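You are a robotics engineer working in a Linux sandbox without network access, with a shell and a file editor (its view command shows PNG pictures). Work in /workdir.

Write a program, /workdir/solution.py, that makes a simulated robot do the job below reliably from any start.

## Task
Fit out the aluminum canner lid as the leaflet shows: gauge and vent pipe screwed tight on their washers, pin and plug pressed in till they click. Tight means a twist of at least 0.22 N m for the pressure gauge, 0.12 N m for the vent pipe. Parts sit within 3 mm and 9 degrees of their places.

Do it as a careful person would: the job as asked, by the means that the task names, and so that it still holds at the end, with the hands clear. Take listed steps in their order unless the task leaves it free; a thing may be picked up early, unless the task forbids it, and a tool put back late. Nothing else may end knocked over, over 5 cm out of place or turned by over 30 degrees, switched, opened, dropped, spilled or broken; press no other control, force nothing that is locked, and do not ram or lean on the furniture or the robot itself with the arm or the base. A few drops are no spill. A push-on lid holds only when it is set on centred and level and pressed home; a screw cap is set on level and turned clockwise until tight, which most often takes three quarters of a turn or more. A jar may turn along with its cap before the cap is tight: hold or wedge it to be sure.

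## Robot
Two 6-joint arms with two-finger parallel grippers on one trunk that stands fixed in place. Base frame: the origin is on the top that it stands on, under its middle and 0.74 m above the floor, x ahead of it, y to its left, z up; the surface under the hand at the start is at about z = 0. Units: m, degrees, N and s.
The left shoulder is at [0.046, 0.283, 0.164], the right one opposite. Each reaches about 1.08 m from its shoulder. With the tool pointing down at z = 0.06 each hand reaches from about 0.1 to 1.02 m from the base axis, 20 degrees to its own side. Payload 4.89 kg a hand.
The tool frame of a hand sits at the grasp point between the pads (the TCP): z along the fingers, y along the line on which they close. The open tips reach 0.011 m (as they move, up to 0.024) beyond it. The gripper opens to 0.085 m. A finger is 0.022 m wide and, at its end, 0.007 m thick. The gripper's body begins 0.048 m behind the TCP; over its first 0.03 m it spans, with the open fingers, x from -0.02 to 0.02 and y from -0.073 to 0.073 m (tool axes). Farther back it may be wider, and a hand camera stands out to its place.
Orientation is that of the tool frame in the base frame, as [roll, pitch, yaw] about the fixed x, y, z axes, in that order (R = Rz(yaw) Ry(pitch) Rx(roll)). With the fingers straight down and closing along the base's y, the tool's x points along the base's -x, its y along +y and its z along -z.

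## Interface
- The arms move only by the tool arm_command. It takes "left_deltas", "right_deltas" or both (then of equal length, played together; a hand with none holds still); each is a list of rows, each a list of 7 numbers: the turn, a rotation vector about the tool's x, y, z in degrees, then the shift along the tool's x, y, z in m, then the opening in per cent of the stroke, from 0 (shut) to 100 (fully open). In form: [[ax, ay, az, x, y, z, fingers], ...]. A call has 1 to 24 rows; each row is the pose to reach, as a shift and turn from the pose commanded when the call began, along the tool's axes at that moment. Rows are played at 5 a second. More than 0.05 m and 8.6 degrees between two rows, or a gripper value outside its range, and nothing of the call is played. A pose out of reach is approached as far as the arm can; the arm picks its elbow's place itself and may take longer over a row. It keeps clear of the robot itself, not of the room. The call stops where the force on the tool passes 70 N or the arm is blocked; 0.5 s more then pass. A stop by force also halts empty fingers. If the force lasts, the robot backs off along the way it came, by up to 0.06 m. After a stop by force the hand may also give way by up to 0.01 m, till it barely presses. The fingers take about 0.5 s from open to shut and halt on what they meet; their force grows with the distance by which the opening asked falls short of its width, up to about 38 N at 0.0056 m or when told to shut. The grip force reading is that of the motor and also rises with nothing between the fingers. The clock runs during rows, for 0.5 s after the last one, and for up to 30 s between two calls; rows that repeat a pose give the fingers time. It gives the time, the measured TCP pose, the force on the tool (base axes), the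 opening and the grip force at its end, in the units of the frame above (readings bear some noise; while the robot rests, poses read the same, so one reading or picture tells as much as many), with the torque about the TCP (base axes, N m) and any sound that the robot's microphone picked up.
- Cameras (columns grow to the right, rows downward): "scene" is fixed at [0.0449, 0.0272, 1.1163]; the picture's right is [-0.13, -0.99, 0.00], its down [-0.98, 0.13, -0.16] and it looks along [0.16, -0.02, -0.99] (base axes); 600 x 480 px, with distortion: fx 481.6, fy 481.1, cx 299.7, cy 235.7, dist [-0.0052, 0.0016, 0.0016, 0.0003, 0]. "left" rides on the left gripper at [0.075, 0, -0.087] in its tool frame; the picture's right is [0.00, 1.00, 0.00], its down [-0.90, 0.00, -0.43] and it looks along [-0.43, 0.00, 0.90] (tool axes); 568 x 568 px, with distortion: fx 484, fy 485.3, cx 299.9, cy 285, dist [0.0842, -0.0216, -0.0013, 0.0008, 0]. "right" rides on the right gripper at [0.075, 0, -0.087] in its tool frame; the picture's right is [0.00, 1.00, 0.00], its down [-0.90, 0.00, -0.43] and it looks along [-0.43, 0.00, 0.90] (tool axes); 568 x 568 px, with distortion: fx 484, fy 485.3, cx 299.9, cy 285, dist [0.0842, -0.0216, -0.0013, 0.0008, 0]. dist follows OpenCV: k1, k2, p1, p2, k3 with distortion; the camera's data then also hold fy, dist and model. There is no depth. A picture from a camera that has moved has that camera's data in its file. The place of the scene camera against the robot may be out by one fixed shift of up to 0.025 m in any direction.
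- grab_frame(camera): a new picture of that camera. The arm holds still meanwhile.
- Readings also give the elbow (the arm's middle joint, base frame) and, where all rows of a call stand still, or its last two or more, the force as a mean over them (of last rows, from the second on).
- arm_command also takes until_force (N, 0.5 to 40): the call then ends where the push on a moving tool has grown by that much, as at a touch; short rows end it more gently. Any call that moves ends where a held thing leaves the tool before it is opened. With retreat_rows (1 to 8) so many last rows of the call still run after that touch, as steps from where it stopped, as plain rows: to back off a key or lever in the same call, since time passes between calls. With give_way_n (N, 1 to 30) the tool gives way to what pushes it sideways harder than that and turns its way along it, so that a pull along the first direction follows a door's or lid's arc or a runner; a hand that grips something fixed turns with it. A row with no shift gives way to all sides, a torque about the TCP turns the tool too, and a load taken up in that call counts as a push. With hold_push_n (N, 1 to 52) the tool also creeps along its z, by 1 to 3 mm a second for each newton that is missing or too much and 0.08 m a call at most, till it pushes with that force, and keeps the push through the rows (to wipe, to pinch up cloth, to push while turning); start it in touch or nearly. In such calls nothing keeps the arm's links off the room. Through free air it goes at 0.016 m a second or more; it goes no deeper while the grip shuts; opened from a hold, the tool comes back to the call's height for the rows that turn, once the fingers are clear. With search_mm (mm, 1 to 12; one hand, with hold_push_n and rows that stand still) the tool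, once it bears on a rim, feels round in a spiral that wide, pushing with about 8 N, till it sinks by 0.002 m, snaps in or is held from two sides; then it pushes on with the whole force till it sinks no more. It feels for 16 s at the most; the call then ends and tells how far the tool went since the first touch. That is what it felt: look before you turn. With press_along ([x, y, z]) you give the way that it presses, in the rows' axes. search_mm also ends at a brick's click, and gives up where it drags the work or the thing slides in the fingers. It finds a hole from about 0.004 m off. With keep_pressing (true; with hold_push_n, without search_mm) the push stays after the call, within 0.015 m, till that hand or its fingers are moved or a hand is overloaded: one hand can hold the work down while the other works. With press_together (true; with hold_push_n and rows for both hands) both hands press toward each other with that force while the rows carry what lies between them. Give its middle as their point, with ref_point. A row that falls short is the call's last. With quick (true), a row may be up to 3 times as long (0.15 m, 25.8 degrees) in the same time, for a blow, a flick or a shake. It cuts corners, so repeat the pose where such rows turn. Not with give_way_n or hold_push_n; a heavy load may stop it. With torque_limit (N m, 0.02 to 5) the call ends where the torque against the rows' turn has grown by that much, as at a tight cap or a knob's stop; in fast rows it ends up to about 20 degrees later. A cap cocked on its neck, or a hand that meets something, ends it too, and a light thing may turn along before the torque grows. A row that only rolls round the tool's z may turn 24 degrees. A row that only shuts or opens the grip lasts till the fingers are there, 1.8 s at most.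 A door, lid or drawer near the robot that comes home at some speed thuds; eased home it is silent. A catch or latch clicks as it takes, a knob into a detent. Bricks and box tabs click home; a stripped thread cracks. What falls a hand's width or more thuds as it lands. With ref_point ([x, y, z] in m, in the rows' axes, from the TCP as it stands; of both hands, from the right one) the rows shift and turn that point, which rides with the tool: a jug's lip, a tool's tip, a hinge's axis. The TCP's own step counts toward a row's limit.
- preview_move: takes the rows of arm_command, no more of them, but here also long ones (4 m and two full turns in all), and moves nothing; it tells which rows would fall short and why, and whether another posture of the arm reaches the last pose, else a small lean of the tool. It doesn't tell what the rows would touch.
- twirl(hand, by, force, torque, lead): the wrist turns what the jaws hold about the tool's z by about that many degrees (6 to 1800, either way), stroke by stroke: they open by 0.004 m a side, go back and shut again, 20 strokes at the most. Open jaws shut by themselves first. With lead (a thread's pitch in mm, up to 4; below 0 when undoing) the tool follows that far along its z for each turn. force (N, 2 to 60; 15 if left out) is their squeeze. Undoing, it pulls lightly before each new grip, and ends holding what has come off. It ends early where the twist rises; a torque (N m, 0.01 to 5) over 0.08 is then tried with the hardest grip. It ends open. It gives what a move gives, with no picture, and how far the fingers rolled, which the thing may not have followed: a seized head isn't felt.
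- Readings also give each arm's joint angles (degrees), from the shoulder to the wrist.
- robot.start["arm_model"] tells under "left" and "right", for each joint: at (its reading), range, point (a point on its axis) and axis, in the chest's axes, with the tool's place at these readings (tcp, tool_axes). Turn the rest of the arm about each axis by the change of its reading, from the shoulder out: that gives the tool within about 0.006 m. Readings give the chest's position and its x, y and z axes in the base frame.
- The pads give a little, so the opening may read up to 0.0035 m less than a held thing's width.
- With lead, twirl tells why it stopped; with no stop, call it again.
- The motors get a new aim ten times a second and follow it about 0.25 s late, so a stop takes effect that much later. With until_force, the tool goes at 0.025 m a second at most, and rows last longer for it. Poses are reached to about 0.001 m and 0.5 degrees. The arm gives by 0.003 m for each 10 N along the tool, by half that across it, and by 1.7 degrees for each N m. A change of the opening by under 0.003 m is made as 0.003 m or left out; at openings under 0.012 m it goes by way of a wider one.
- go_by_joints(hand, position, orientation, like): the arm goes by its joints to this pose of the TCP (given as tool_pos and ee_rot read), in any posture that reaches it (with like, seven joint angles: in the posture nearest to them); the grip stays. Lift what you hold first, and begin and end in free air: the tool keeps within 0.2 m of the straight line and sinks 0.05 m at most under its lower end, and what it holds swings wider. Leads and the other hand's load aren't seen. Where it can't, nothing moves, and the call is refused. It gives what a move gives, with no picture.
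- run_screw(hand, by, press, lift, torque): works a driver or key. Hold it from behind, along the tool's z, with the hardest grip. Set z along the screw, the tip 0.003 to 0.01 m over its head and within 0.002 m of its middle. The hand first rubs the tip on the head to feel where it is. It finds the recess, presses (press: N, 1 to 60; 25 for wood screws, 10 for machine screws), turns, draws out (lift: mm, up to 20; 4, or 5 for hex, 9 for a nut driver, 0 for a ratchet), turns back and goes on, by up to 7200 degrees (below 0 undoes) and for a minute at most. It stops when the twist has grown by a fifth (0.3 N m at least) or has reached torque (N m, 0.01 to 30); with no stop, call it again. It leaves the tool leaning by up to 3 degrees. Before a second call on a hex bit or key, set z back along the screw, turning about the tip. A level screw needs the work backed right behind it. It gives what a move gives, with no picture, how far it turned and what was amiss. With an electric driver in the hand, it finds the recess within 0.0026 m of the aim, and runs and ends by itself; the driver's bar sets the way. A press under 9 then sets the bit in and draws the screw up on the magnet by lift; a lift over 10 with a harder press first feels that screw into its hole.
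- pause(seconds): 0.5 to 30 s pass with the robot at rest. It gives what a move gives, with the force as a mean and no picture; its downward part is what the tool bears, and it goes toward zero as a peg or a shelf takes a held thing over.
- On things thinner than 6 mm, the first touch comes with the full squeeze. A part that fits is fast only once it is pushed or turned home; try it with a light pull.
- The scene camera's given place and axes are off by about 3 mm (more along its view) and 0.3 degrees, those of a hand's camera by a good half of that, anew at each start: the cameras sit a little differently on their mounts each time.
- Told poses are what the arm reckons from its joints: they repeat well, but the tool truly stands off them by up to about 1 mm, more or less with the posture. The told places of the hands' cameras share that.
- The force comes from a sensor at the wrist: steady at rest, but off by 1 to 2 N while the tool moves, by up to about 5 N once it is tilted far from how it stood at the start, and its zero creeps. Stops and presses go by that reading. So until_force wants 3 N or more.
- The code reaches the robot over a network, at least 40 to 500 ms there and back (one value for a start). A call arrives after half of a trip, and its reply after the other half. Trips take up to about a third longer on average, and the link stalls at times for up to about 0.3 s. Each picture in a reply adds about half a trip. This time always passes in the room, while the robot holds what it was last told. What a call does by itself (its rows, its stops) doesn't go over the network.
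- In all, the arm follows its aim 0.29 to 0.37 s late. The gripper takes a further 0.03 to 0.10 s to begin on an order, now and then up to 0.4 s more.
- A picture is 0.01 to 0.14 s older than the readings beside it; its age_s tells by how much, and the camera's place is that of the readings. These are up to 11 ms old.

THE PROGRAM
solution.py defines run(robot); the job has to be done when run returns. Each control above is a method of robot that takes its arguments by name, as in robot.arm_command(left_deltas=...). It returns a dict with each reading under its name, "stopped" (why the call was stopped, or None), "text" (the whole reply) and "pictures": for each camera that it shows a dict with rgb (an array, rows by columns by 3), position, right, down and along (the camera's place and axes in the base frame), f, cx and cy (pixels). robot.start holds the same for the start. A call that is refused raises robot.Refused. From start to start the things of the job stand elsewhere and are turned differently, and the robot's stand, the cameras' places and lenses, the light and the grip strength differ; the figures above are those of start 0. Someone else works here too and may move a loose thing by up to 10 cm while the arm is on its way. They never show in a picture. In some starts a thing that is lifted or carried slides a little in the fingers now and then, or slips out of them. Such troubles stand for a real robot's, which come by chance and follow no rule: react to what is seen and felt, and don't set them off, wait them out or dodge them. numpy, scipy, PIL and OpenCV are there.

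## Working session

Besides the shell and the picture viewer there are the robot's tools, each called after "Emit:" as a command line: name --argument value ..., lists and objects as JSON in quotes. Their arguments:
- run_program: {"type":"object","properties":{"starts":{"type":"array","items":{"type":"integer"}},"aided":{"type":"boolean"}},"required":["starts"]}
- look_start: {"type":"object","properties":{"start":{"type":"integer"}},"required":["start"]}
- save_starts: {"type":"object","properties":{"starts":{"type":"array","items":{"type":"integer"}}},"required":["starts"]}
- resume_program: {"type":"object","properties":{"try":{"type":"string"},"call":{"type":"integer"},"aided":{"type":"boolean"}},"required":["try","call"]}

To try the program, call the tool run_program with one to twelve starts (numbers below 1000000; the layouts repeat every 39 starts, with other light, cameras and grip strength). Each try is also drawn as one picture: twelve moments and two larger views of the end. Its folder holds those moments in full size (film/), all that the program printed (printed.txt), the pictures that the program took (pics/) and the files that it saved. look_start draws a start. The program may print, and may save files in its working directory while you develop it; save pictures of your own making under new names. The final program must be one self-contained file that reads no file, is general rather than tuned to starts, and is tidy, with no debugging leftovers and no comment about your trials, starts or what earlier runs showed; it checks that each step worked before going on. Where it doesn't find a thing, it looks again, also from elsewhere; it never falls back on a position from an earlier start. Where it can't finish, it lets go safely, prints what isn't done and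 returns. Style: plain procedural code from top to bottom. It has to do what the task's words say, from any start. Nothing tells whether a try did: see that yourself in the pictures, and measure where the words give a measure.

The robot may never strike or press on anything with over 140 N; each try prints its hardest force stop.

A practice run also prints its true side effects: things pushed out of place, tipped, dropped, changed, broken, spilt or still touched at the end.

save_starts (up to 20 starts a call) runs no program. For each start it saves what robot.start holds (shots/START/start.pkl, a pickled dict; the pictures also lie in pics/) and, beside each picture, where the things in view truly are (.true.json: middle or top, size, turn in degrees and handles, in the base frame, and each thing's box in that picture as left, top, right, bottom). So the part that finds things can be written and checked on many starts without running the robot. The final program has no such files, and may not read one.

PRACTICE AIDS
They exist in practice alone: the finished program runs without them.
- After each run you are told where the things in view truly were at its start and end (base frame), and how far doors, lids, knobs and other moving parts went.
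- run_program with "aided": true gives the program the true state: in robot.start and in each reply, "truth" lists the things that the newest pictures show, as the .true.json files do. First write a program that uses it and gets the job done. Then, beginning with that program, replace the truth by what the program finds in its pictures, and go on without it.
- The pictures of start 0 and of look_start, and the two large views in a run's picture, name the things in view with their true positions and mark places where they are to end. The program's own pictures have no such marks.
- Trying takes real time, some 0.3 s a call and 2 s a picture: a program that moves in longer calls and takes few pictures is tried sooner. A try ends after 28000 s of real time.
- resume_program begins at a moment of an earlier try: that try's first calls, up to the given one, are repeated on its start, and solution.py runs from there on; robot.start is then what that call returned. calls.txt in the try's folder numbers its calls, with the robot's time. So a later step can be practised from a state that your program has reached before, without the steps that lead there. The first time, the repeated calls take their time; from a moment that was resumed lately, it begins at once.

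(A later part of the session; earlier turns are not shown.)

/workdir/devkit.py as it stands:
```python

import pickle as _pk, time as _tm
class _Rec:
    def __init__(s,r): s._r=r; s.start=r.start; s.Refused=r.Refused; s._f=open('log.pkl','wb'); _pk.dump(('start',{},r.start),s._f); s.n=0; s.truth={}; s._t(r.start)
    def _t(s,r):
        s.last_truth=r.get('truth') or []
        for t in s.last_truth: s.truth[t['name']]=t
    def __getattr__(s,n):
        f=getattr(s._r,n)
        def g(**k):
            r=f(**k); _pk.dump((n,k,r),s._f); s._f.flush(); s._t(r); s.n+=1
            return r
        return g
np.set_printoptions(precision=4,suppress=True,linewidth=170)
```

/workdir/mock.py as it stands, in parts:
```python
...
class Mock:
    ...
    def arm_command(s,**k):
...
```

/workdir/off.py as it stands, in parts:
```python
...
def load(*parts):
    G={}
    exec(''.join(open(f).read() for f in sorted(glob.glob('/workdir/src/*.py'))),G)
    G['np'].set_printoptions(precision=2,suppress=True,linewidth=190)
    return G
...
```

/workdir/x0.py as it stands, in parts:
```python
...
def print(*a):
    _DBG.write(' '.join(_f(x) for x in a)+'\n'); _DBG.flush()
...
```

```bash
cd /workdir && cat t51.py; cat src/d_move.py
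```

```text
import off,numpy as np,cv2,pickle,sys
G=off.load(); globals().update({k:v for k,v in G.items() if not k.startswith('__')})
C=pickle.load(open('vcases.pkl','rb')); ims=[]; E=[]
cues=eval(sys.argv[1])
for c in C:
    cell['mount']=c['mount']; cell['tint']=c['tint']; v=c['view']
    T=np.r_[c['T']['vent pipe']['centre'][:2],0.033]
    s,p=refine([v],'seated vent',(T+[0.0015,-0.001,0],np.eye(3)),np.eye(6)[:2],cues)
    ray=(camera_of(v)[0]-T); u=ray[:2]/norm(ray[:2]); e=(p[0]-T)[:2]*1e3
    E.append((round(angle_between(ray,UP)),round(s,2),round(e@u,1),round(e@[-u[1],u[0]],1)))
    ims.append(off.overlay(G,v,'seated vent',p,steel=cues))
print(sorted(E)); print('rms',np.sqrt(np.mean(np.array(E)[:,2:]**2,axis=0)))
ims=[ims[i] for i in np.argsort([e[0] for e in E])][::-1][:24]
ims+=[0*ims[0]]*(-len(ims)%8); cv2.imwrite('v/a.png',np.vstack([np.hstack(ims[i:i+8]) for i in range(0,len(ims),8)]))

# ---------------------------------------------------------------- moving

PARKED = np.array([-155.0, 0.0, 100.0, 100.0, 90.0, -60.0])
RAISED = np.array([0.0, -15.0, 95.0, 80.0, 90.0, 0.0])


class Setback(Exception):
    """A step did not go as meant; the caller looks again and retries."""


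class Impasse(Setback):
    """A setback that another try would only make worse."""


def joints_of(hand):
    return np.delete(np.array(cell["now"][hand + "_joint angles"], float), 2)


def width_of(hand):
    return float(cell["now"][hand + "_grip_width"])


def force_on(hand):
    return np.array(cell["now"][hand + "_ft_force"], float)


def pose_of(hand):
    axes = Rotation.from_euler("xyz", cell["now"][hand + "_ee_rot"], degrees=True).as_matrix()
    return np.array(cell["now"][hand + "_tool_pos"], float), axes


def call(control, **arguments):
    """Runs one of the robot's moving controls and keeps its readings."""
    try:
        cell["now"] = getattr(cell["robot"], control)(**arguments)
    except cell["robot"].Refused as refusal:
        raise Setback(f"{control} was refused: {refusal}") from None
    cell["clicked"] |= "snap" in (cell["now"].get("heard") or "")
    return cell["now"]


def play(hand, poses, **options):
    """Sends the TCP through poses, a row each; returns the last reply. Rows count from the pose last aimed at."""
    for first in range(0, len(poses), 24):
        rows, aim = [], invert(cell["aim"][hand])
        for pose in poses[first:first + 24]:
            shift, axes = compose(aim, pose)
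            row = np.r_[Rotation.from_matrix(axes).as_rotvec(degrees=True), shift, cell["opening"][hand] / STROKE * 100]
            rows.append(row.tolist())
        reply = call("arm_command", **{hand + "_deltas": rows}, **options)
        short = reply["stopped"] or "out of reach" in reply["text"]
        cell["aim"][hand] = pose_of(hand) if short else pose
        if short:
            break
    return reply


def between(start, end, shares):
    """Poses on the straight way from one pose to another."""
    swing = Rotation.from_matrix(start[1].T @ end[1]).as_rotvec()
    return [(start[0] + s * (end[0] - start[0]), start[1] @ Rotation.from_rotvec(s * swing).as_matrix()) for s in shares]


def glide(hand, pose, step=0.015, **options):
    """Moves the TCP in a straight line, by one step a row."""
    here = cell["aim"][hand]
    count = int(max(norm(pose[0] - here[0]) / step, swing_between(here, pose) / 6)) + 1
    return play(hand, between(here, pose, np.arange(1, count + 1) / count), **options)


def learn_aim(hand):
    """Corrects the pose that the robot is thought to aim at by where the tool stands in free air."""
    aim, here = cell["aim"][hand], pose_of(hand)
    far = norm(aim[0] - here[0]) > 1.5 * MM or swing_between(aim, here) > 0.7
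    cell["aim"][hand] = between(aim, here, [0.95 if far else 0.6])[0]


def settle(hand, pose, step=0.015):
    """Glides to a pose in free air."""
    glide(hand, pose, step)
    learn_aim(hand)


def grip(hand, opening):
    """Asks the fingers for an opening and returns the width that they reach."""
    cell["opening"][hand] = float(np.clip(opening, 0, STROKE))
    play(hand, [cell["aim"][hand]] * 2)
    return width_of(hand)


def route(hand, goal):
    """Joint angles to pass on a free way to the goal: as low as is safe, or else by way of other postures."""
    start, width, load = joints_of(hand), width_of(hand), load_balls(hand)
    solids, ends = known_solids(), forward(hand, [start, goal])
    clutter = box((np.array([0.4, 0, 0]), np.eye(3)), 1.4, 2.0, 2 * clutter_height())
    berth = [(pose, half + 0.04) for pose, half in leaflet_solids()]
    # Each set of solids is kept at a distance that grows, by its slope, from what the ends of the way allow.
    rules = [(things, link, clearance(hand, [start, goal], width, things, load, True, link), slope)
             for things, link, slope in ((berth, 2, 0.3), ([clutter], 3, 0.5), (solids, 2, 0.1))]

    def free(a, b):
        joints = np.linspace(a, b, int(np.abs(a - b).max() / 2) + 4)
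        away = np.linalg.norm(forward(hand, joints)[0][:, None] - ends[0], axis=2)
        return all(np.all(clearance(hand, joints, width, things, load, True, link)
                          >= np.minimum(0.012, (gaps - 1.5 * MM + slope * away).min(axis=1)))
                   for things, link, gaps, slope in rules)

    def lifted(end, height, outward):
        position = np.r_[ends[0][end, :2], max(height, ends[0][end, 2])]
        return inverse(hand, position + outward * direction(heading(position - cell["base"][hand])), ends[1][end])[0]

    if free(start, goal):
        return [goal]
    lifts = (0.09, 0), (0.12, 0), (0.16, 0), (0.16, 0.08), (0.21, 0), (0.28, 0.12), (0.28, 0), (0.36, 0)
    outs, ins = ([q for q in (lifted(end, *lift) for lift in lifts) if np.isfinite(q).all()] for end in (0, 1))
    outs = [start] + [q for q in outs if np.abs(q - start).max() > 0.5 and free(start, q)]
    ins = [goal] + [q for q in ins if np.abs(q - goal).max() > 0.5 and free(q, goal)]
    for i, j in sorted(itertools.product(range(len(outs)), range(len(ins))), key=sum)[1:]:
        if free(outs[i], ins[j]):
            return [outs[i], ins[j], goal]
    # Ways grow from both ends toward raised postures, more and more at random, till two of them can be joined.
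    chance, trees = np.random.default_rng(0), ([[q] for q in outs], [[q] for q in ins])
    for attempt in range(900):
        side, spread = attempt % 2, min(attempt / 60, 1.5)
        way = trees[side][-1 if attempt < 2 else chance.integers(len(trees[side]))]
        stop = np.r_[way[-1][0], RAISED[1:5], way[-1][5]] + chance.normal(size=6) * [25, 15, 15, 20, 15, 50] * spread
        stop = stop if attempt < 60 else way[-1] + (stop - way[-1]) * chance.uniform(size=6)
        if free(way[-1], stop):
            trees[side].append(way + [stop])
            other = min(trees[1 - side], key=lambda other: norm(other[-1] - RAISED) + norm(other[-1] - stop))
            if free(stop, other[-1]):
                return (way + [stop] + other[::-1])[::1 - 2 * side] + [goal]
    cell["blocked"][hand].append(goal)
    raise Setback(f"no free way for the {hand} arm")


def travel_to_joints(hand, goal):
    """Follows a free route in rows that start and end gently."""
    corners = [joints_of(hand)] + route(hand, goal)
    joints = np.vstack([np.linspace(a, b, 60) for a, b in zip(corners, corners[1:])])
    tcp, axes, _ = forward(hand, joints)
    swing = np.degrees(Rotation.from_matrix(axes[:-1].transpose(0, 2, 1) @ axes[1:]).magnitude())
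    rows = np.max([np.linalg.norm(np.diff(tcp, axis=0), axis=1) / 0.04, swing / 7.5,
                   np.abs(np.diff(joints, axis=0)).max(axis=1) / 8], axis=0)
    if load_balls(hand) is not None:
        rows = rows * 1.4
    rows = np.r_[0, np.cumsum(rows + 1e-9)]
    marks = np.linspace(0, rows[-1], int(rows[-1]) + 2)
    marks = np.r_[marks[1] / 2, marks[1:-1], marks[-1] - marks[1] / 2, marks[-1], marks[-1]]
    tcp, axes, _ = forward(hand, np.stack([np.interp(marks, rows, column) for column in joints.T], axis=1))
    reply = play(hand, list(zip(tcp, axes)))
    learn_aim(hand)
    if "left the tool" in (reply["stopped"] or ""):
        check_grip()
        return travel_to_joints(hand, goal)
    if reply["stopped"] or norm(pose_of(hand)[0] - tcp[-1]) > 0.012:
        cell["blocked"][hand].append(goal)
        raise Setback(f"the {hand} arm did not get there: {reply['stopped'] or 'it fell short'}")


def park(hand):
    if np.abs(joints_of(hand) - PARKED).max() > 5:
        travel_to_joints(hand, PARKED)


def travel(hand, pose):
    """Parks the other arm and brings this one to a pose."""
    park(HANDS[hand == "left"])
    goal = inverse(hand, *pose)[0]
    if not np.isfinite(goal).all():
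        raise Setback(f"a pose is out of the {hand} arm's reach")
    travel_to_joints(hand, goal)
```

```bash
cd /workdir && cat mk.sh x0.py x4.py t44.py; grep -n twirl runs/038_start109/calls.txt runs/038_start82/calls.txt| cut -c1-250; python3 t44.py 2>&1 | tail -15 | cut -c1-250
```

```text
#!/bin/bash
# mk.sh script [rundir call]
cd /workdir; cat src/*.py devkit.py x0.py > solution.py
if [ -n "$2" ]; then echo "STATE='$(base64 -w0 $2/state_$3.pkl)'; N0=$3" >> solution.py; fi
cat $1 >> solution.py
def TR(n): return cell['robot'].truth[n]
_DBG=open('dbg.txt','w')
def _f(x):
    if isinstance(x,np.ndarray): return '['+' '.join(f'{v:.1f}' for v in x.ravel())+']'
    return str(x)
def print(*a):
    _DBG.write(' '.join(_f(x) for x in a)+'\n'); _DBG.flush()
def rep(h,tag=''):
    n=cell['now']; print(tag,'|#%d'%cell['robot'].n,'p',np.array(n[h+'_tool_pos'])*1e3,'F',np.array(n[h+'_ft_force']),'Tz',n[h+'_ft_torque'][2],'w',round(n[h+'_grip_width']*1e3,1),(n['stopped'] or '').split(':')[-1][:45],{k:v for k,v in n.items() if k not in('stopped','text','time','truth','pictures','chest position','chest axes') and not k.startswith(('left_','right_','stopped')) and 'joints allow' not in k and k!='stops so far'} or '')
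def tr(*names):
    for t in cell['robot'].last_truth:
        if t['name'] in names: print('     TRUE',t['name'],np.array(t['centre'])*1e3,'yaw',t['yaw'],'tilt',t['tilt'],np.array(t['foot_top_z'])*1e3)
def site(n,z): return place(cell['lid'],[LID_HOLES[n][0]*MM,LID_HOLES[n][1]*MM,z])
def dbg(view,kind,pose,size=240):
    c=place(pose,middle_of(kind)); half=max(0.03,1.6*span_of(kind)); pitch=half/(size//2)
    im=overhead(view,view['rgb'],c,half,pitch)[...,::-1].clip(0,255).astype(np.uint8).copy()
    for (m,a,b),col in zip(stencils(window(view,kind,c,half,pitch,{}),kind,pose,len(im)),[(0,255,0),(255,0,255)]):
        a=np.uint8(a>0) if a.ndim==2 else np.uint8(np.abs(a).sum(2)>np.abs(a).max()/4)
        im[(a>0)&(cv2.erode(a,np.ones((3,3)))==0)&((np.indices(a.shape).sum(0)//3)%2==0)]=col
    cv2.imwrite(f"d{cell['robot'].n:03d}_{kind.split()[0]}.png",im)
import time as _time
DEV_MOST=5
def dev_start(robot):
    global _T0
    _T0=_time.time(); np.set_printoptions(precision=1); return _Rec(robot)
def dev_state():
    if 'STATE' in globals():
        import base64; cell.update(_pk.loads(base64.b64decode(STATE))); cell['n0']=N0; snap('left')
def dev_step(name):
    h=cell.get('holder') or 'right'; play(h,[cell['aim'][h]])
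    n=cell['robot'].n+cell.get('n0',0)
    _pk.dump({k:v for k,v in cell.items() if k not in('robot','now','last view')},open(f"state_{n}.pkl",'wb'))
    print('=====',name,'#',n,'t',round(cell['now']['time']),'wall',round(_time.time()-_T0),'cpu',round(_time.process_time()))
NM={'pin':'lock pin','plug':'safety plug','vent':'vent pipe','gauge':'pressure gauge','regulator':'weight regulator','ring 1':'weight ring','ring 2':'weight ring','red washer':'red washer','blue washer':'blue washer'}

def near_truth(n,p):
    c=[t for t in cell['robot'].last_truth if t['name']==NM[n]]
    return min(c,key=lambda t:norm(np.array(t['centre'])-p)) if c else None
def terr(n,pose,tag=''):
    t=near_truth(n,middle(n,pose))
    if t: print('    ',tag,'true-belief',(np.array(t['centre'])-middle(n,pose))*1e3,'tilt',t['tilt'],round(angle_between(pose[1][:,2],UP)),'yaw',t['yaw'],round(heading(pose[1][:,0])))
def trh(tag=''):
    n=cell['held']; tool=pose_of(cell['holder']); pose=compose(tool,cell['in hand'])
    t=near_truth(n,middle(n,pose))
    if t: print('     inhand',tag,'(tool)',(np.array(t['centre'])-middle(n,pose))@tool[1]*1e3,'tilt',t['tilt'],round(angle_between(pose[1][:,2],UP)),'z',np.array(t['foot_top_z'])*1e3)
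_to_do=to_do
def to_do(): return [n for n in _to_do() if n in ONLY]
def check_lid(): pass
import sys,glob,logs,numpy as np
for d in sorted(glob.glob('runs/03[245]_*')):
    L=logs.load(d); idx=[i for i,(n,k,r) in enumerate(L) if n=='twirl']
    if not idx: continue
    def T(j,name): return [t for t in L[j][2].get('truth') or [] if t['name']==name][:1]
    try:
        a=T(idx[0]-1,'vent pipe')[0]; b=T(idx[-1],'vent pipe')[0]; la=T(idx[0]-1,'aluminum lid')[0]; lb=T(idx[-1],'aluminum lid')[0]
        print(d[5:],[L[i][2].get('fingers rolled') for i in idx],'turned',1080+((a['yaw']-b['yaw']+180)%360-180),'lid',lb['yaw']-la['yaw'],'z',a['foot_top_z'],b['foot_top_z'],(L[idx[-1]][2]['stopped'] or '')[:60])
    except Exception as e: print(d,'?',e)
runs/038_start109/calls.txt:228:228 530.4 s twirl
runs/038_start109/calls.txt:229:229 564.5 s twirl
runs/038_start82/calls.txt:253:253 667.9 s twirl
runs/038_start82/calls.txt:254:254 703.0 s twirl
034_start25 [750.0, 324.0] turned 1086.0 lid 0.0 z [0.025, 0.074] [0.022, 0.071] the twist at the wrist rose to the torque asked for
034_start26 [750.0, 321.0] turned 1087.0 lid 0.0 z [0.025, 0.074] [0.022, 0.071] the twist at the wrist rose to the torque asked for
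034_start27 [750.0, 312.0] turned 1087.0 lid 0.0 z [0.025, 0.074] [0.022, 0.071] the twist at the wrist rose to the torque asked for
034_start28 [750.0, 333.0] turned 1088.0 lid -1.0 z [0.025, 0.074] [0.022, 0.071] the twist at the wrist rose to the torque asked for
035_start13 [750.0, 322.0] turned 1102.0 lid 1.0 z [0.025, 0.074] [0.022, 0.071] the twist at the wrist rose to the torque asked for
035_start16 [750.0, 323.0] turned 1087.0 lid 0.0 z [0.025, 0.074] [0.022, 0.071] the twist at the wrist rose to the torque asked for
035_start19 [750.0, 311.0] turned 1087.0 lid 1.0 z [0.025, 0.074] [0.022, 0.071] the twist at the wrist rose to the torque asked for
035_start22 [750.0, 329.0] turned 1087.0 lid 0.0 z [0.025, 0.074] [0.022, 0.071] the twist at the wrist rose to the torque asked for
035_start23 [750.0, 372.0] turned 1130.0 lid 0.0 z [0.026, 0.075] [0.022, 0.071] the twist at the wrist rose to the torque asked for
035_start24 [750.0, 324.0] turned 1085.0 lid 1.0 z [0.025, 0.074] [0.022, 0.071] the twist at the wrist rose to the torque asked for
035_start29 [750.0, 324.0] turned 1085.0 lid 0.0 z [0.025, 0.074] [0.022, 0.071] the twist at the wrist rose to the torque asked for
035_start30 [750.0, 330.0] turned 1086.0 lid 0.0 z [0.025, 0.074] [0.022, 0.071] the twist at the wrist rose to the torque asked for
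035_start4 [750.0, 323.0] turned 1087.0 lid -1.0 z [0.025, 0.074] [0.022, 0.071] the twist at the wrist rose to the torque asked for
035_start5 [750.0, 321.0] turned 1088.0 lid -360.0 z [0.025, 0.074] [0.022, 0.071] the twist at the wrist rose to the torque asked for
035_start9 [750.0, 322.0] turned 1087.0 lid 0.0 z [0.025, 0.074] [0.022, 0.071] the twist at the wrist rose to the torque asked for
```

```bash
cd /workdir && cat > t52.py <<'E'
import sys,glob,logs,numpy as np
for d in ['runs/035_start13','runs/035_start23','runs/035_start24']:
    L=logs.load(d); idx=[i for i,(n,k,r) in enumerate(L) if n=='twirl']
    print(d)
    for j in list(range(idx[0]-6,idx[-1]+1)):
        n,k,r=L[j]
        T={t['name']:t for t in r.get('truth') or []}
        h='left' if 'left_deltas' in k or k.get('hand')=='left' else 'right'
        g=T.get('vent pipe',{}); 
        print('  ',j,n,np.round(np.array(g.get('centre',[0,0,0]))*1e3,1),g.get('yaw'),g.get('tilt'),'tool',np.array(r.get(h+'_tool_pos',[0,0,0]))*1e3,r.get(h+'_ee_rot'),r.get(h+'_ft_force'),r.get(h+'_grip_width'))
E
python3 t52.py | cut -c1-200; sed -n 1,186p src/j_hands.py
```

```text
runs/035_start13
   316 arm_command [276. -90.  49.] 35.0 0 tool [276.4 -89.3  61.8] [179.9, 0.0, -144.4] [0.7, 0.5, -2.8] 0.0172
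   317 arm_command [276. -90.  49.] 35.0 0 tool [276.5 -89.2  61.8] [179.9, 0.0, -144.4] [-0.7, -0.8, 2.4] 0.0172
   318 arm_command [276. -90.  50.] 36.0 1 tool [276.5 -89.4  62.7] [-179.6, 0.2, -143.9] [-0.1, -0.7, -0.2] 0.0172
   319 arm_command [276. -90.  49.] 36.0 0 tool [276.4 -89.5  62.4] [-179.7, 0.1, -144.0] [0.1, -0.5, 0.0] 0.0273
   320 arm_command [276. -90.  49.] 36.0 0 tool [277.3 -90.   62.4] [-179.7, 0.1, -144.0] [-0.4, -0.6, 0.1] 0.0273
   321 arm_command [277. -90.  49.] 36.0 0 tool [277.  -89.5  62.5] [-179.8, 0.1, -144.0] [-1.8, 0.9, 0.2] 0.0172
   322 twirl [276. -90.  47.] 5.0 0 tool [276.4 -89.7  59.4] [-179.2, 0.4, -174.5] [-0.6, 0.0, -0.5] 0.026
   323 twirl [275. -91.  46.] 14.0 0 tool [275.2 -90.6  58.4] [-179.2, 0.4, -164.7] [-0.4, 0.0, 0.1] 0.0264
runs/035_start23
   408 arm_command [290. -88.  49.] -28.0 0 tool [290.3 -88.7  61.4] [180.0, -0.1, -148.0] [0.8, 1.0, -2.7] 0.0173
   409 arm_command [291. -88.  49.] -28.0 0 tool [290.5 -88.5  61.4] [179.9, -0.1, -148.0] [-0.2, 0.6, 3.7] 0.0173
   410 arm_command [291. -88.  49.] -28.0 0 tool [290.6 -88.5  61.4] [179.9, -0.1, -148.0] [0.1, 0.7, 0.6] 0.0173
   411 arm_command [291. -88.  49.] -28.0 0 tool [290.6 -88.5  61.4] [179.9, -0.1, -148.0] [0.3, 0.8, 0.7] 0.0271
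   412 arm_command [291. -88.  49.] -28.0 0 tool [290.3 -87.4  61.4] [179.9, -0.1, -148.0] [0.4, 0.8, 0.1] 0.0271
   413 arm_command [290. -88.  50.] -28.0 0 tool [290.5 -87.7  62.3] [180.0, -0.1, -148.0] [1.7, -1.4, 0.2] 0.0173
   414 twirl [290. -88.  47.] -58.0 0 tool [289.5 -88.7  58.7] [179.4, -0.2, -177.9] [0.5, 0.6, 0.3] 0.026
   415 twirl [289. -89.  46.] -78.0 0 tool [288.9 -89.1  57.7] [179.4, -0.6, -137.2] [0.2, 0.1, -0.3] 0.026
runs/035_start24
   244 arm_command [294.   6.  49.] -78.0 0 tool [294.    6.   63.6] [-179.9, 0.1, -137.6] [-0.4, 0.2, -0.1] 0.0171
   245 arm_command [294.   6.  49.] -78.0 0 tool [294.    6.   63.6] [-179.9, 0.1, -138.0] [-0.8, -0.2, 2.5] 0.0171
   246 arm_command [294.   6.  49.] -78.0 0 tool [294.    6.   63.6] [-179.9, 0.1, -138.0] [-0.5, 0.4, -0.2] 0.0171
   247 arm_command [294.   6.  49.] -78.0 0 tool [294.    6.   63.6] [-179.9, 0.1, -138.0] [-0.5, 0.4, -0.5] 0.0285
   248 arm_command [294.   6.  49.] -78.0 0 tool [293.5   5.   63.6] [-179.9, 0.1, -138.0] [-0.5, 0.6, -0.5] 0.0285
   249 arm_command [294.   6.  49.] -78.0 0 tool [293.4   5.4  63.8] [-179.8, -0.3, -138.0] [-1.7, 2.3, 0.2] 0.0171
   250 twirl [293.   6.  47.] -108.0 0 tool [293.1   5.6  61.5] [-179.5, -1.1, -168.1] [0.1, 0.4, -0.4] 0.0261
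   251 twirl [293.   5.  46.] -83.0 0 tool [292.6   5.4  60.4] [180.0, -1.5, -141.6] [-0.2, -0.5, -0.7] 0.0261


# ---------------------------------------------------------------- planning grasps

# Where the pads meet a part: the ends of that line and the width there in mm, and the turns about its axis that will do.
ANY_SPIN, ALONG_BAR = range(0, 360, 15), (70, 90, 110, 250, 270, 290)
GRIPS = {"pin": ((0, 0, 0), (0, 0, 11), 17, ANY_SPIN), "plug": ((0, 0, 0), (0, 0, 8), 22, ANY_SPIN),
         "vent": ((0, 0, 18), (0, 0, 35), 6.5, ANY_SPIN), "gauge": ((0, -10, 43), (0, 10, 43), 54, (0, 180)),
         "regulator": ((0, 0, 10), (0, 0, 27), 19.5, ANY_SPIN), "ring": ((0, 0, 1), (0, 0, 9), 40, ANY_SPIN),
         "red washer": ((0, 0, 0), (0, 0, 3), 26, ANY_SPIN), "blue washer": ((0, 0, 0), (0, 0, 3), 20, ANY_SPIN)}
SCREWING_GRIPS = {"vent": ((0, 0, 0), (0, 0, 11), 17.3, range(30, 360, 60)), "gauge": ((0, 0, 46), (0, 0, 66), 23, (90, 270))}
HEXAGON = (0, 0, 0), (0, 0, 11), 19, ANY_SPIN
# The lowest level on a part, in mm, that the fingers may come to, since it is wider below.
LOWEST = {"vent": 13, "regulator": 6}
PAD_HALF_WIDTH = 0.011
HOVER = 0.06
YAWS = range(0, 360, 15)


def backed(pose, distance):
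    """A tool pose drawn back along the fingers."""
    return shifted(pose, -distance * pose[1][:, 2])


def rolled(pose, angle):
    """A tool pose turned about the fingers, clockwise as seen from behind."""
    return pose[0], pose[1] @ turn("z", angle)


def floor_under(pose, height):
    """A level in the base frame, as an upward direction and a height in a part's own axes."""
    return pose[1][2], height - pose[0][2]


def walls_beside(name, pose, room):
    """The sides of what stands close to a part, with some room before them, in the same form as floors."""
    point, walls = middle(name, pose), []
    for solid in known_solids([name]):
        gap, *probes = distance_to(solid, point + np.vstack([np.zeros(3), MM * np.eye(3)]))
        away = (np.array(probes) - gap) / MM
        if 0 < gap < 0.02 and away[2] < 0.9:
            walls.append((away @ pose[1], away @ (point - pose[0]) - gap + room))
    return walls


def hold_on(grip_line, axes, floors):
    """How good the best grip with these tool axes is, and its tool pose on the part; the tips stay above the floors."""
    first, last, width = (np.array(value) * MM for value in grip_line[:3])
    line = (np.linspace(first, last, 7) - (first + last) / 2) @ axes
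    across, depth = (grid.ravel() for grid in np.meshgrid(np.arange(-10, 10.1, 0.5) * MM, np.arange(-4, 16, 0.25) * MM))
    cover = np.minimum(PAD_HALF_WIDTH - np.abs(line[:, :1] - across), depth - line[:, 2:])
    worth = np.clip(cover / (0.1 * width + 0.002) + 0.3, 0, 1.3).mean(axis=0) - np.abs(across) - 0.5 * depth
    tips = (first + last) / 2 + np.outer(across, axes[:, 0]) + np.outer(depth, axes[:, 2])
    for up, lowest in floors:
        worth[tips @ up - PAD_HALF_WIDTH * abs(axes[:, 0] @ up) - (width / 2 + 0.007) * abs(axes[:, 1] @ up) < lowest] = -1
    best = worth.argmax()
    return worth[best], (tips[best] - tip_reach(width) * axes[:, 2], axes)


def ease_of(hand, tools, opening, spot, without=()):
    """For tool poses over a spot: how freely the hand gets there and away, or -inf where it does not."""
    solids = [(shifted(pose, -0.006 * UP), half) if distance_to((pose, half), spot - MM * UP) < 0 else (pose, half)
              for pose, half in known_solids(without)]
    positions, axes = map(np.array, zip(*tools))
    joints = inverse(hand, positions, axes)
    gaps = clearance(hand, joints, opening, solids)
    for back, up in ((0.012, 0), (0.03, 0), (HOVER, 0), (0, 0.02), (0, HOVER)):
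        free = gaps > MM
        if free.any():
            way = inverse(hand, positions[free] - back * axes[free, :, 2] + up * UP, axes[free])
            gaps[free] = np.minimum(gaps[free], clearance(hand, way, opening, solids))
    strain = np.sum(((joints[:, [2, 4, 5]] - [100, 90, 0]) / [110, 120, 400]) ** 2, axis=1)
    return np.where(gaps > MM, 150 * np.minimum(gaps, 0.008) - strain, -np.inf)


def grip_styles(kind, goal):
    """Grip lines, each with the tool's axes on the part, the floors for the finger tips and a handicap.

    Without a goal, it is the grip for screwing. A part that is only laid elsewhere may also be taken end to end.
    """
    if not goal:
        return [(SCREWING_GRIPS[kind], tool_axes(90), [(UP, 1.5 * MM)], 0)]
    floors = [(UP, LOWEST[kind] * MM)] if kind in LOWEST else []
    styles = [(GRIPS[kind], turn("y", skew) @ tool_axes(90, pitch), floors, abs(skew) / 40)
              for pitch in range(-170, 181, 10) for skew in (range(-60, 61, 15) if kind == "gauge" else [0])]
    if kind in ("pin", "plug", "vent") and abs(goal[1][2, 2]) < 0.1:
        ends = middle_of(kind) / MM, middle_of(kind) / MM, np.ptp(points_of(kind)[:, 2]) / MM, ANY_SPIN
        styles += [(ends, turn("z", spin) @ turn("x", 90), [], 1) for spin in ANY_SPIN]
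        styles += [(HEXAGON, tool_axes(90, pitch), [], 0.5) for pitch in range(-170, 181, 10) if kind == "vent"]
    return [style for style in styles if (goal[1] @ style[1])[2, 2] < -0.15]


def missed_before(tool, opening):
    """Whether fingers that stood much like this have failed to get hold."""
    return any(norm(tool[0] - other[0]) < 0.008 and abs(opening - width) < MM and np.abs(np.sum(tool[1] * other[1], axis=0)).min() > 0.93
               for other, width in cell["missed"])


def grasps(name, pose, goal, walls=()):
    """The ways to take a part so that it can be set down like the goal pose, the best first."""
    kind, spot, holds = kind_of(name), support(middle(name, pose)), []
    gap = -0.01 * MM if "washer" in kind else 1.5 * MM
    ground = support(middle(name, goal))[2] if goal else None
    # On the table a part is let go a little early, so there the tips may reach farther down it.
    ground = [floor_under(goal, ground + gap if ground else -MM)] if goal else []
    for grip_line, canonical, floors, handicap in grip_styles(kind, goal):
        for spin in ALONG_BAR if "washer" in kind and HANDLE_TOP < spot[2] < LID_TOP else grip_line[3]:
            about = np.zeros(3), turn("z", spin)
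            turned = compose(pose, about)
            axes = turned[1] @ canonical
            if abs(axes[2, 1]) < (0.2 if kind == "gauge" else 0.135) and axes[2, 2] < -0.15:
                bounds = [floor_under(turned, spot[2] + gap)] + [(away @ about[1], level) for away, level in walls]
                worth, hold = hold_on(grip_line, canonical, floors + ground + bounds)
                if worth > 0.3:
                    leans = np.array([angle_between(axes[:, 2], -UP), angle_between((goal or pose)[1] @ canonical[:, 2], -UP)])
                    holds.append({"worth": 1.5 * worth - np.sum(leans / 50 + (leans / 150) ** 2) - handicap, "width": grip_line[2] * MM,
                                  "hold": compose(about, hold), "later": hold if goal else compose(about, hold)})
    found = []
    cell["things"][name], known = pose, cell["things"].get(name)
    for hand, room, width in itertools.product(HANDS, (0.006, 0.003), {hold["width"] for hold in holds}):
        opening, alike = max(width + 2 * room, 0.013), [hold for hold in holds if hold["width"] == width]
        ease = ease_of(hand, [compose(pose, hold["hold"]) for hold in alike], opening, spot)
        found += [{**hold, "worth": hold["worth"] + free + 20 * room, "hand": hand, "opening": opening}
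                  for hold, free in zip(alike, ease) if free > -np.inf and not missed_before(compose(pose, hold["hold"]), opening)]
    cell["things"][name] = known
    return sorted(found, key=lambda grasp: -grasp["worth"])


def best_setting(name, hand, hold, width, goals):
    """Of the goal poses for a part, the one that a hand with this hold reaches most freely, and how freely."""
    tools = [shifted(compose(goal, hold), 0.004 * UP) for goal in goals]
    ease = ease_of(hand, tools, width + 0.01, support(goals[0][0]), [name])
    return ease.max(), goals[ease.argmax()]


def plan_transfer(name, pose, goals, screwing=False):
    """A grasp and a goal that go together, or None."""
    best, settings, like = (-np.inf, None), {}, None if screwing else goals[0]
    for grasp in grasps(name, pose, like) or [grasp for room in (0.002, 0.006) if walls_beside(name, pose, room)
                                              for grasp in grasps(name, pose, like, walls_beside(name, pose, room))]:
        key = grasp["hand"], grasp["later"][1].tobytes()
        if key not in settings and (len(settings) < 12 or best[1] is None and len(settings) < 40):
            settings[key] = best_setting(name, grasp["hand"], grasp["later"], grasp["width"], goals)
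            worth, goal = grasp["worth"] + settings[key][0], settings[key][1]
            best = max(best, (worth, ({**grasp, "worth": worth}, goal)), key=lambda entry: entry[0])
    return best[1]


def free_spots(name, count=3):
    """Open places on the table, well within reach."""
    grid = np.array([(x, y, 0.0) for x in np.arange(0.25, 0.62, 0.025) for y in np.arange(-0.5, 0.51, 0.025)])
    solids = known_solids([name]) + robot_solids()
    room = np.min([distance_to(solid, grid + 0.012 * UP) for solid in solids], axis=0)
    aside = np.linalg.norm(grid - middle(name), axis=1)
    worth, spots = np.minimum(room, 0.11) - 0.04 * aside - 0.15 * np.abs(grid[:, 0] - 0.42), []
    for _ in range(count):
        spots.append(grid[worth.argmax()])
        worth[np.linalg.norm(grid - spots[-1], axis=1) < 0.12] = -1
    return spots


def socket_goals(name):
    """Poses in which a threaded part stands in a free hole of a block; the gauge keeps out of the shoulders' sweep."""
    holes = [place(cell["things"][block], point) for block, point, size in cell["holes"] if 0.0104 < size < 0.0125]
    others = [solid for other in PARTS if other != name and other in cell["things"]
              for solid in solids_of(kind_of(other), cell["things"][other])]
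    holes = [hole for hole in holes if all(distance_to(solid, hole + 0.005 * UP) > 0.015 for solid in others)]
    holes = [hole for hole in holes if name != "gauge" or all(norm((hole - base)[:2]) > 0.225 for base in cell["base"].values())]
    if not holes:
        raise Setback(f"there is no hole to stand the {name} in")
    return [(hole, turn("z", yaw)) for hole in holes for yaw in YAWS]


def plan_staging(name, goals):
    """A grasp and a pose on the open table from which, if may be, the part can be brought to one of the goals; or None."""
    kind, pose, best = kind_of(name), cell["things"][name], (-np.inf, None)
    tilts = [sign * tilt for tilt in RESTS[kind] for sign in (1, -1) if 45 < tilt < 135 or sign > 0 and kind not in SCREWING_GRIPS]
    for spot, tilt, yaw in itertools.product(free_spots(name), tilts, range(0, 360, 45)):
        staged = resting(kind, spot, yaw, tilt)
        plan = plan_transfer(name, pose, [staged])
        if plan:
            sequel = plan_transfer(name, staged, goals)
            best = max(best, (sequel[0]["worth"] if sequel else plan[0]["worth"] - 20, plan), key=lambda entry: entry[0])
        if best[0] > 0.4:
            break
    return best[1]
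```

```bash
cd /workdir && cp solution.py old/solution_038.py && cat > solution.py <<'E'
import numpy as np
def run(robot):
    s=robot.start
    h='left' if s['left_tool_pos'][2]<0.08 and s['left_tool_pos'][0]>0.15 else 'right'
    def go(rows): return robot.arm_command(**{h+'_deltas':rows})
    def tw(op):
        v=[go([[0,0,0,0,0,0,op]]) for _ in range(6)]
        return np.mean([r[h+'_ft_torque'][2] for r in v]),np.std([r[h+'_ft_torque'][2] for r in v]),v[-1]
    op=s[h+'_grip_width']/0.085*100
    free=tw(op)[0]; print('free',free)
    op=(0.0172-0.006)/0.085*100
    go([[0,0,0,0,0,0,op]]*2)
    for i in range(22):
        m,sd,r=tw(op)
        T={t['name']:t for t in r.get('truth') or []}
        print(i,round(m-free,2),round(sd,2),'tool',r[h+'_ee_rot'][2],'w',r[h+'_grip_width'],'vent',T.get('vent pipe',{}).get('yaw'),'lid',T.get('aluminum lid',{}).get('yaw'),r.get('heard'))
        go([[0,0,2,0,0,0,op]]*2)
E
grep -n "SQUEEZE *=\|SQUEEZE," src/*.py | head -3; sed -n 227,231p runs/038_start109/calls.txt
```

```text
src/k_take.py:5:SQUEEZE = 0.009
227 480.7 s arm_command
228 530.4 s twirl
229 564.5 s twirl
230 565.6 s arm_command
231 567.5 s arm_command
```

Emit:
resume_program --try "038_start109" --call 229 --aided true

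```text
start 109: the program ran to its end; ended at 721 s after 161 calls; force stops 0; side effects: psi vent is still touched; picture: runs/039_start109/film.png
truly, at the start (base frame, m): aluminum lid middle [0.367, -0.042, 0.016], turned -88.0 degrees; red washer middle [0.314, -0.317, 0.028], turned -81.0 degrees; blue washer middle [0.263, -0.326, 0.028], turned -81.0 degrees; weight regulator middle [0.47, -0.324, 0.024], turned -77.0 degrees; weight ring middle [0.424, 0.323, 0.005], turned -148.0 degrees; vent pipe middle [0.176, -0.165, 0.009], turned -113.0 degrees; lock pin middle [0.485, 0.177, 0.009], turned 69.0 degrees; safety plug middle [0.398, -0.275, 0.01], turned 142.0 degrees; leaflet middle [0.63, 0.057, 0.133], turned -90.0 degrees; fitting block middle [0.34, 0.2, 0.009], turned -90.0 degrees
truly, at the end (base frame, m): aluminum lid middle [0.366, -0.043, 0.016], turned -87.0 degrees; red washer middle [0.409, -0.041, 0.032], turned -114.0 degrees; blue washer middle [0.319, -0.046, 0.031], turned -115.0 degrees; weight ring middle [0.424, 0.323, 0.005], turned -148.0 degrees; weight ring middle [0.21, 0.215, 0.005], turned 27.0 degrees; vent pipe middle [0.318, -0.045, 0.046], turned -101.0 degrees; lock pin middle [0.359, 0.031, 0.031], turned 104.0 degrees; fitting block middle [0.339, 0.2, 0.009], turned -90.0 degrees; washer block middle [0.263, -0.326, 0.013], turned -81.0 degrees; leaflet middle [0.63, 0.057, 0.133], turned -90.0 degrees
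free 0.008333333333333333
0 -0.06 0.03 tool -151.4 w 0.0175 vent -93.0 lid -87.0 None
1 0.06 0.02 tool -153.2 w 0.0173 vent -93.0 lid -87.0 None
2 0.14 0.03 tool -155.1 w 0.0175 vent -93.0 lid -87.0 None
3 0.16 0.04 tool -157.0 w 0.0175 vent -94.0 lid -87.0 None
4 0.17 0.03 tool -158.9 w 0.018 vent -95.0 lid -87.0 None
5 0.15 0.02 tool -161.2 w 0.018 vent -96.0 lid -87.0 None
6 0.14 0.02 tool -163.0 w 0.0185 vent -96.0 lid -87.0 None
7 0.16 0.02 tool -165.0 w 0.0185 vent -97.0 lid -87.0 None
8 0.15 0.02 tool -167.1 w 0.0187 vent -98.0 lid -87.0 None
9 0.14 0.02 tool -168.9 w 0.0187 vent -98.0 lid -87.0 None
10 0.14 0.02 tool -171.2 w 0.0187 vent -99.0 lid -87.0 None
11 0.15 0.01 tool -173.0 w 0.0192 vent -100.0 lid -87.0 None
12 0.14 0.02 tool -175.1 w 0.0192 vent -100.0 lid -87.0 None
13 0.14 0.02 tool -176.8 w 0.0192 vent -100.0 lid -87.0 None
14 0.14 0.02 tool -179.2 w 0.0197 vent -101.0 lid -87.0 None
15 0.11 0.02 tool 179.0 w 0.0197 vent -101.0 lid -87.0 None
16 0.12 0.02 tool 177.1 w 0.0197 vent -101.0 lid -87.0 None
17 0.1 0.03 tool 174.9 w 0.0199 vent -101.0 lid -87.0 None
18 0.08 0.04 tool 173.0 w 0.0199 vent -101.0 lid -87.0 None
19 0.05 0.03 tool 170.9 w 0.0199 vent -101.0 lid -87.0 None
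20 0.08 0.04 tool 168.9 w 0.0199 vent -101.0 lid -87.0 None
21 0.06 0.04 tool 166.9 w 0.0199 vent -101.0 lid -87.0 None
```

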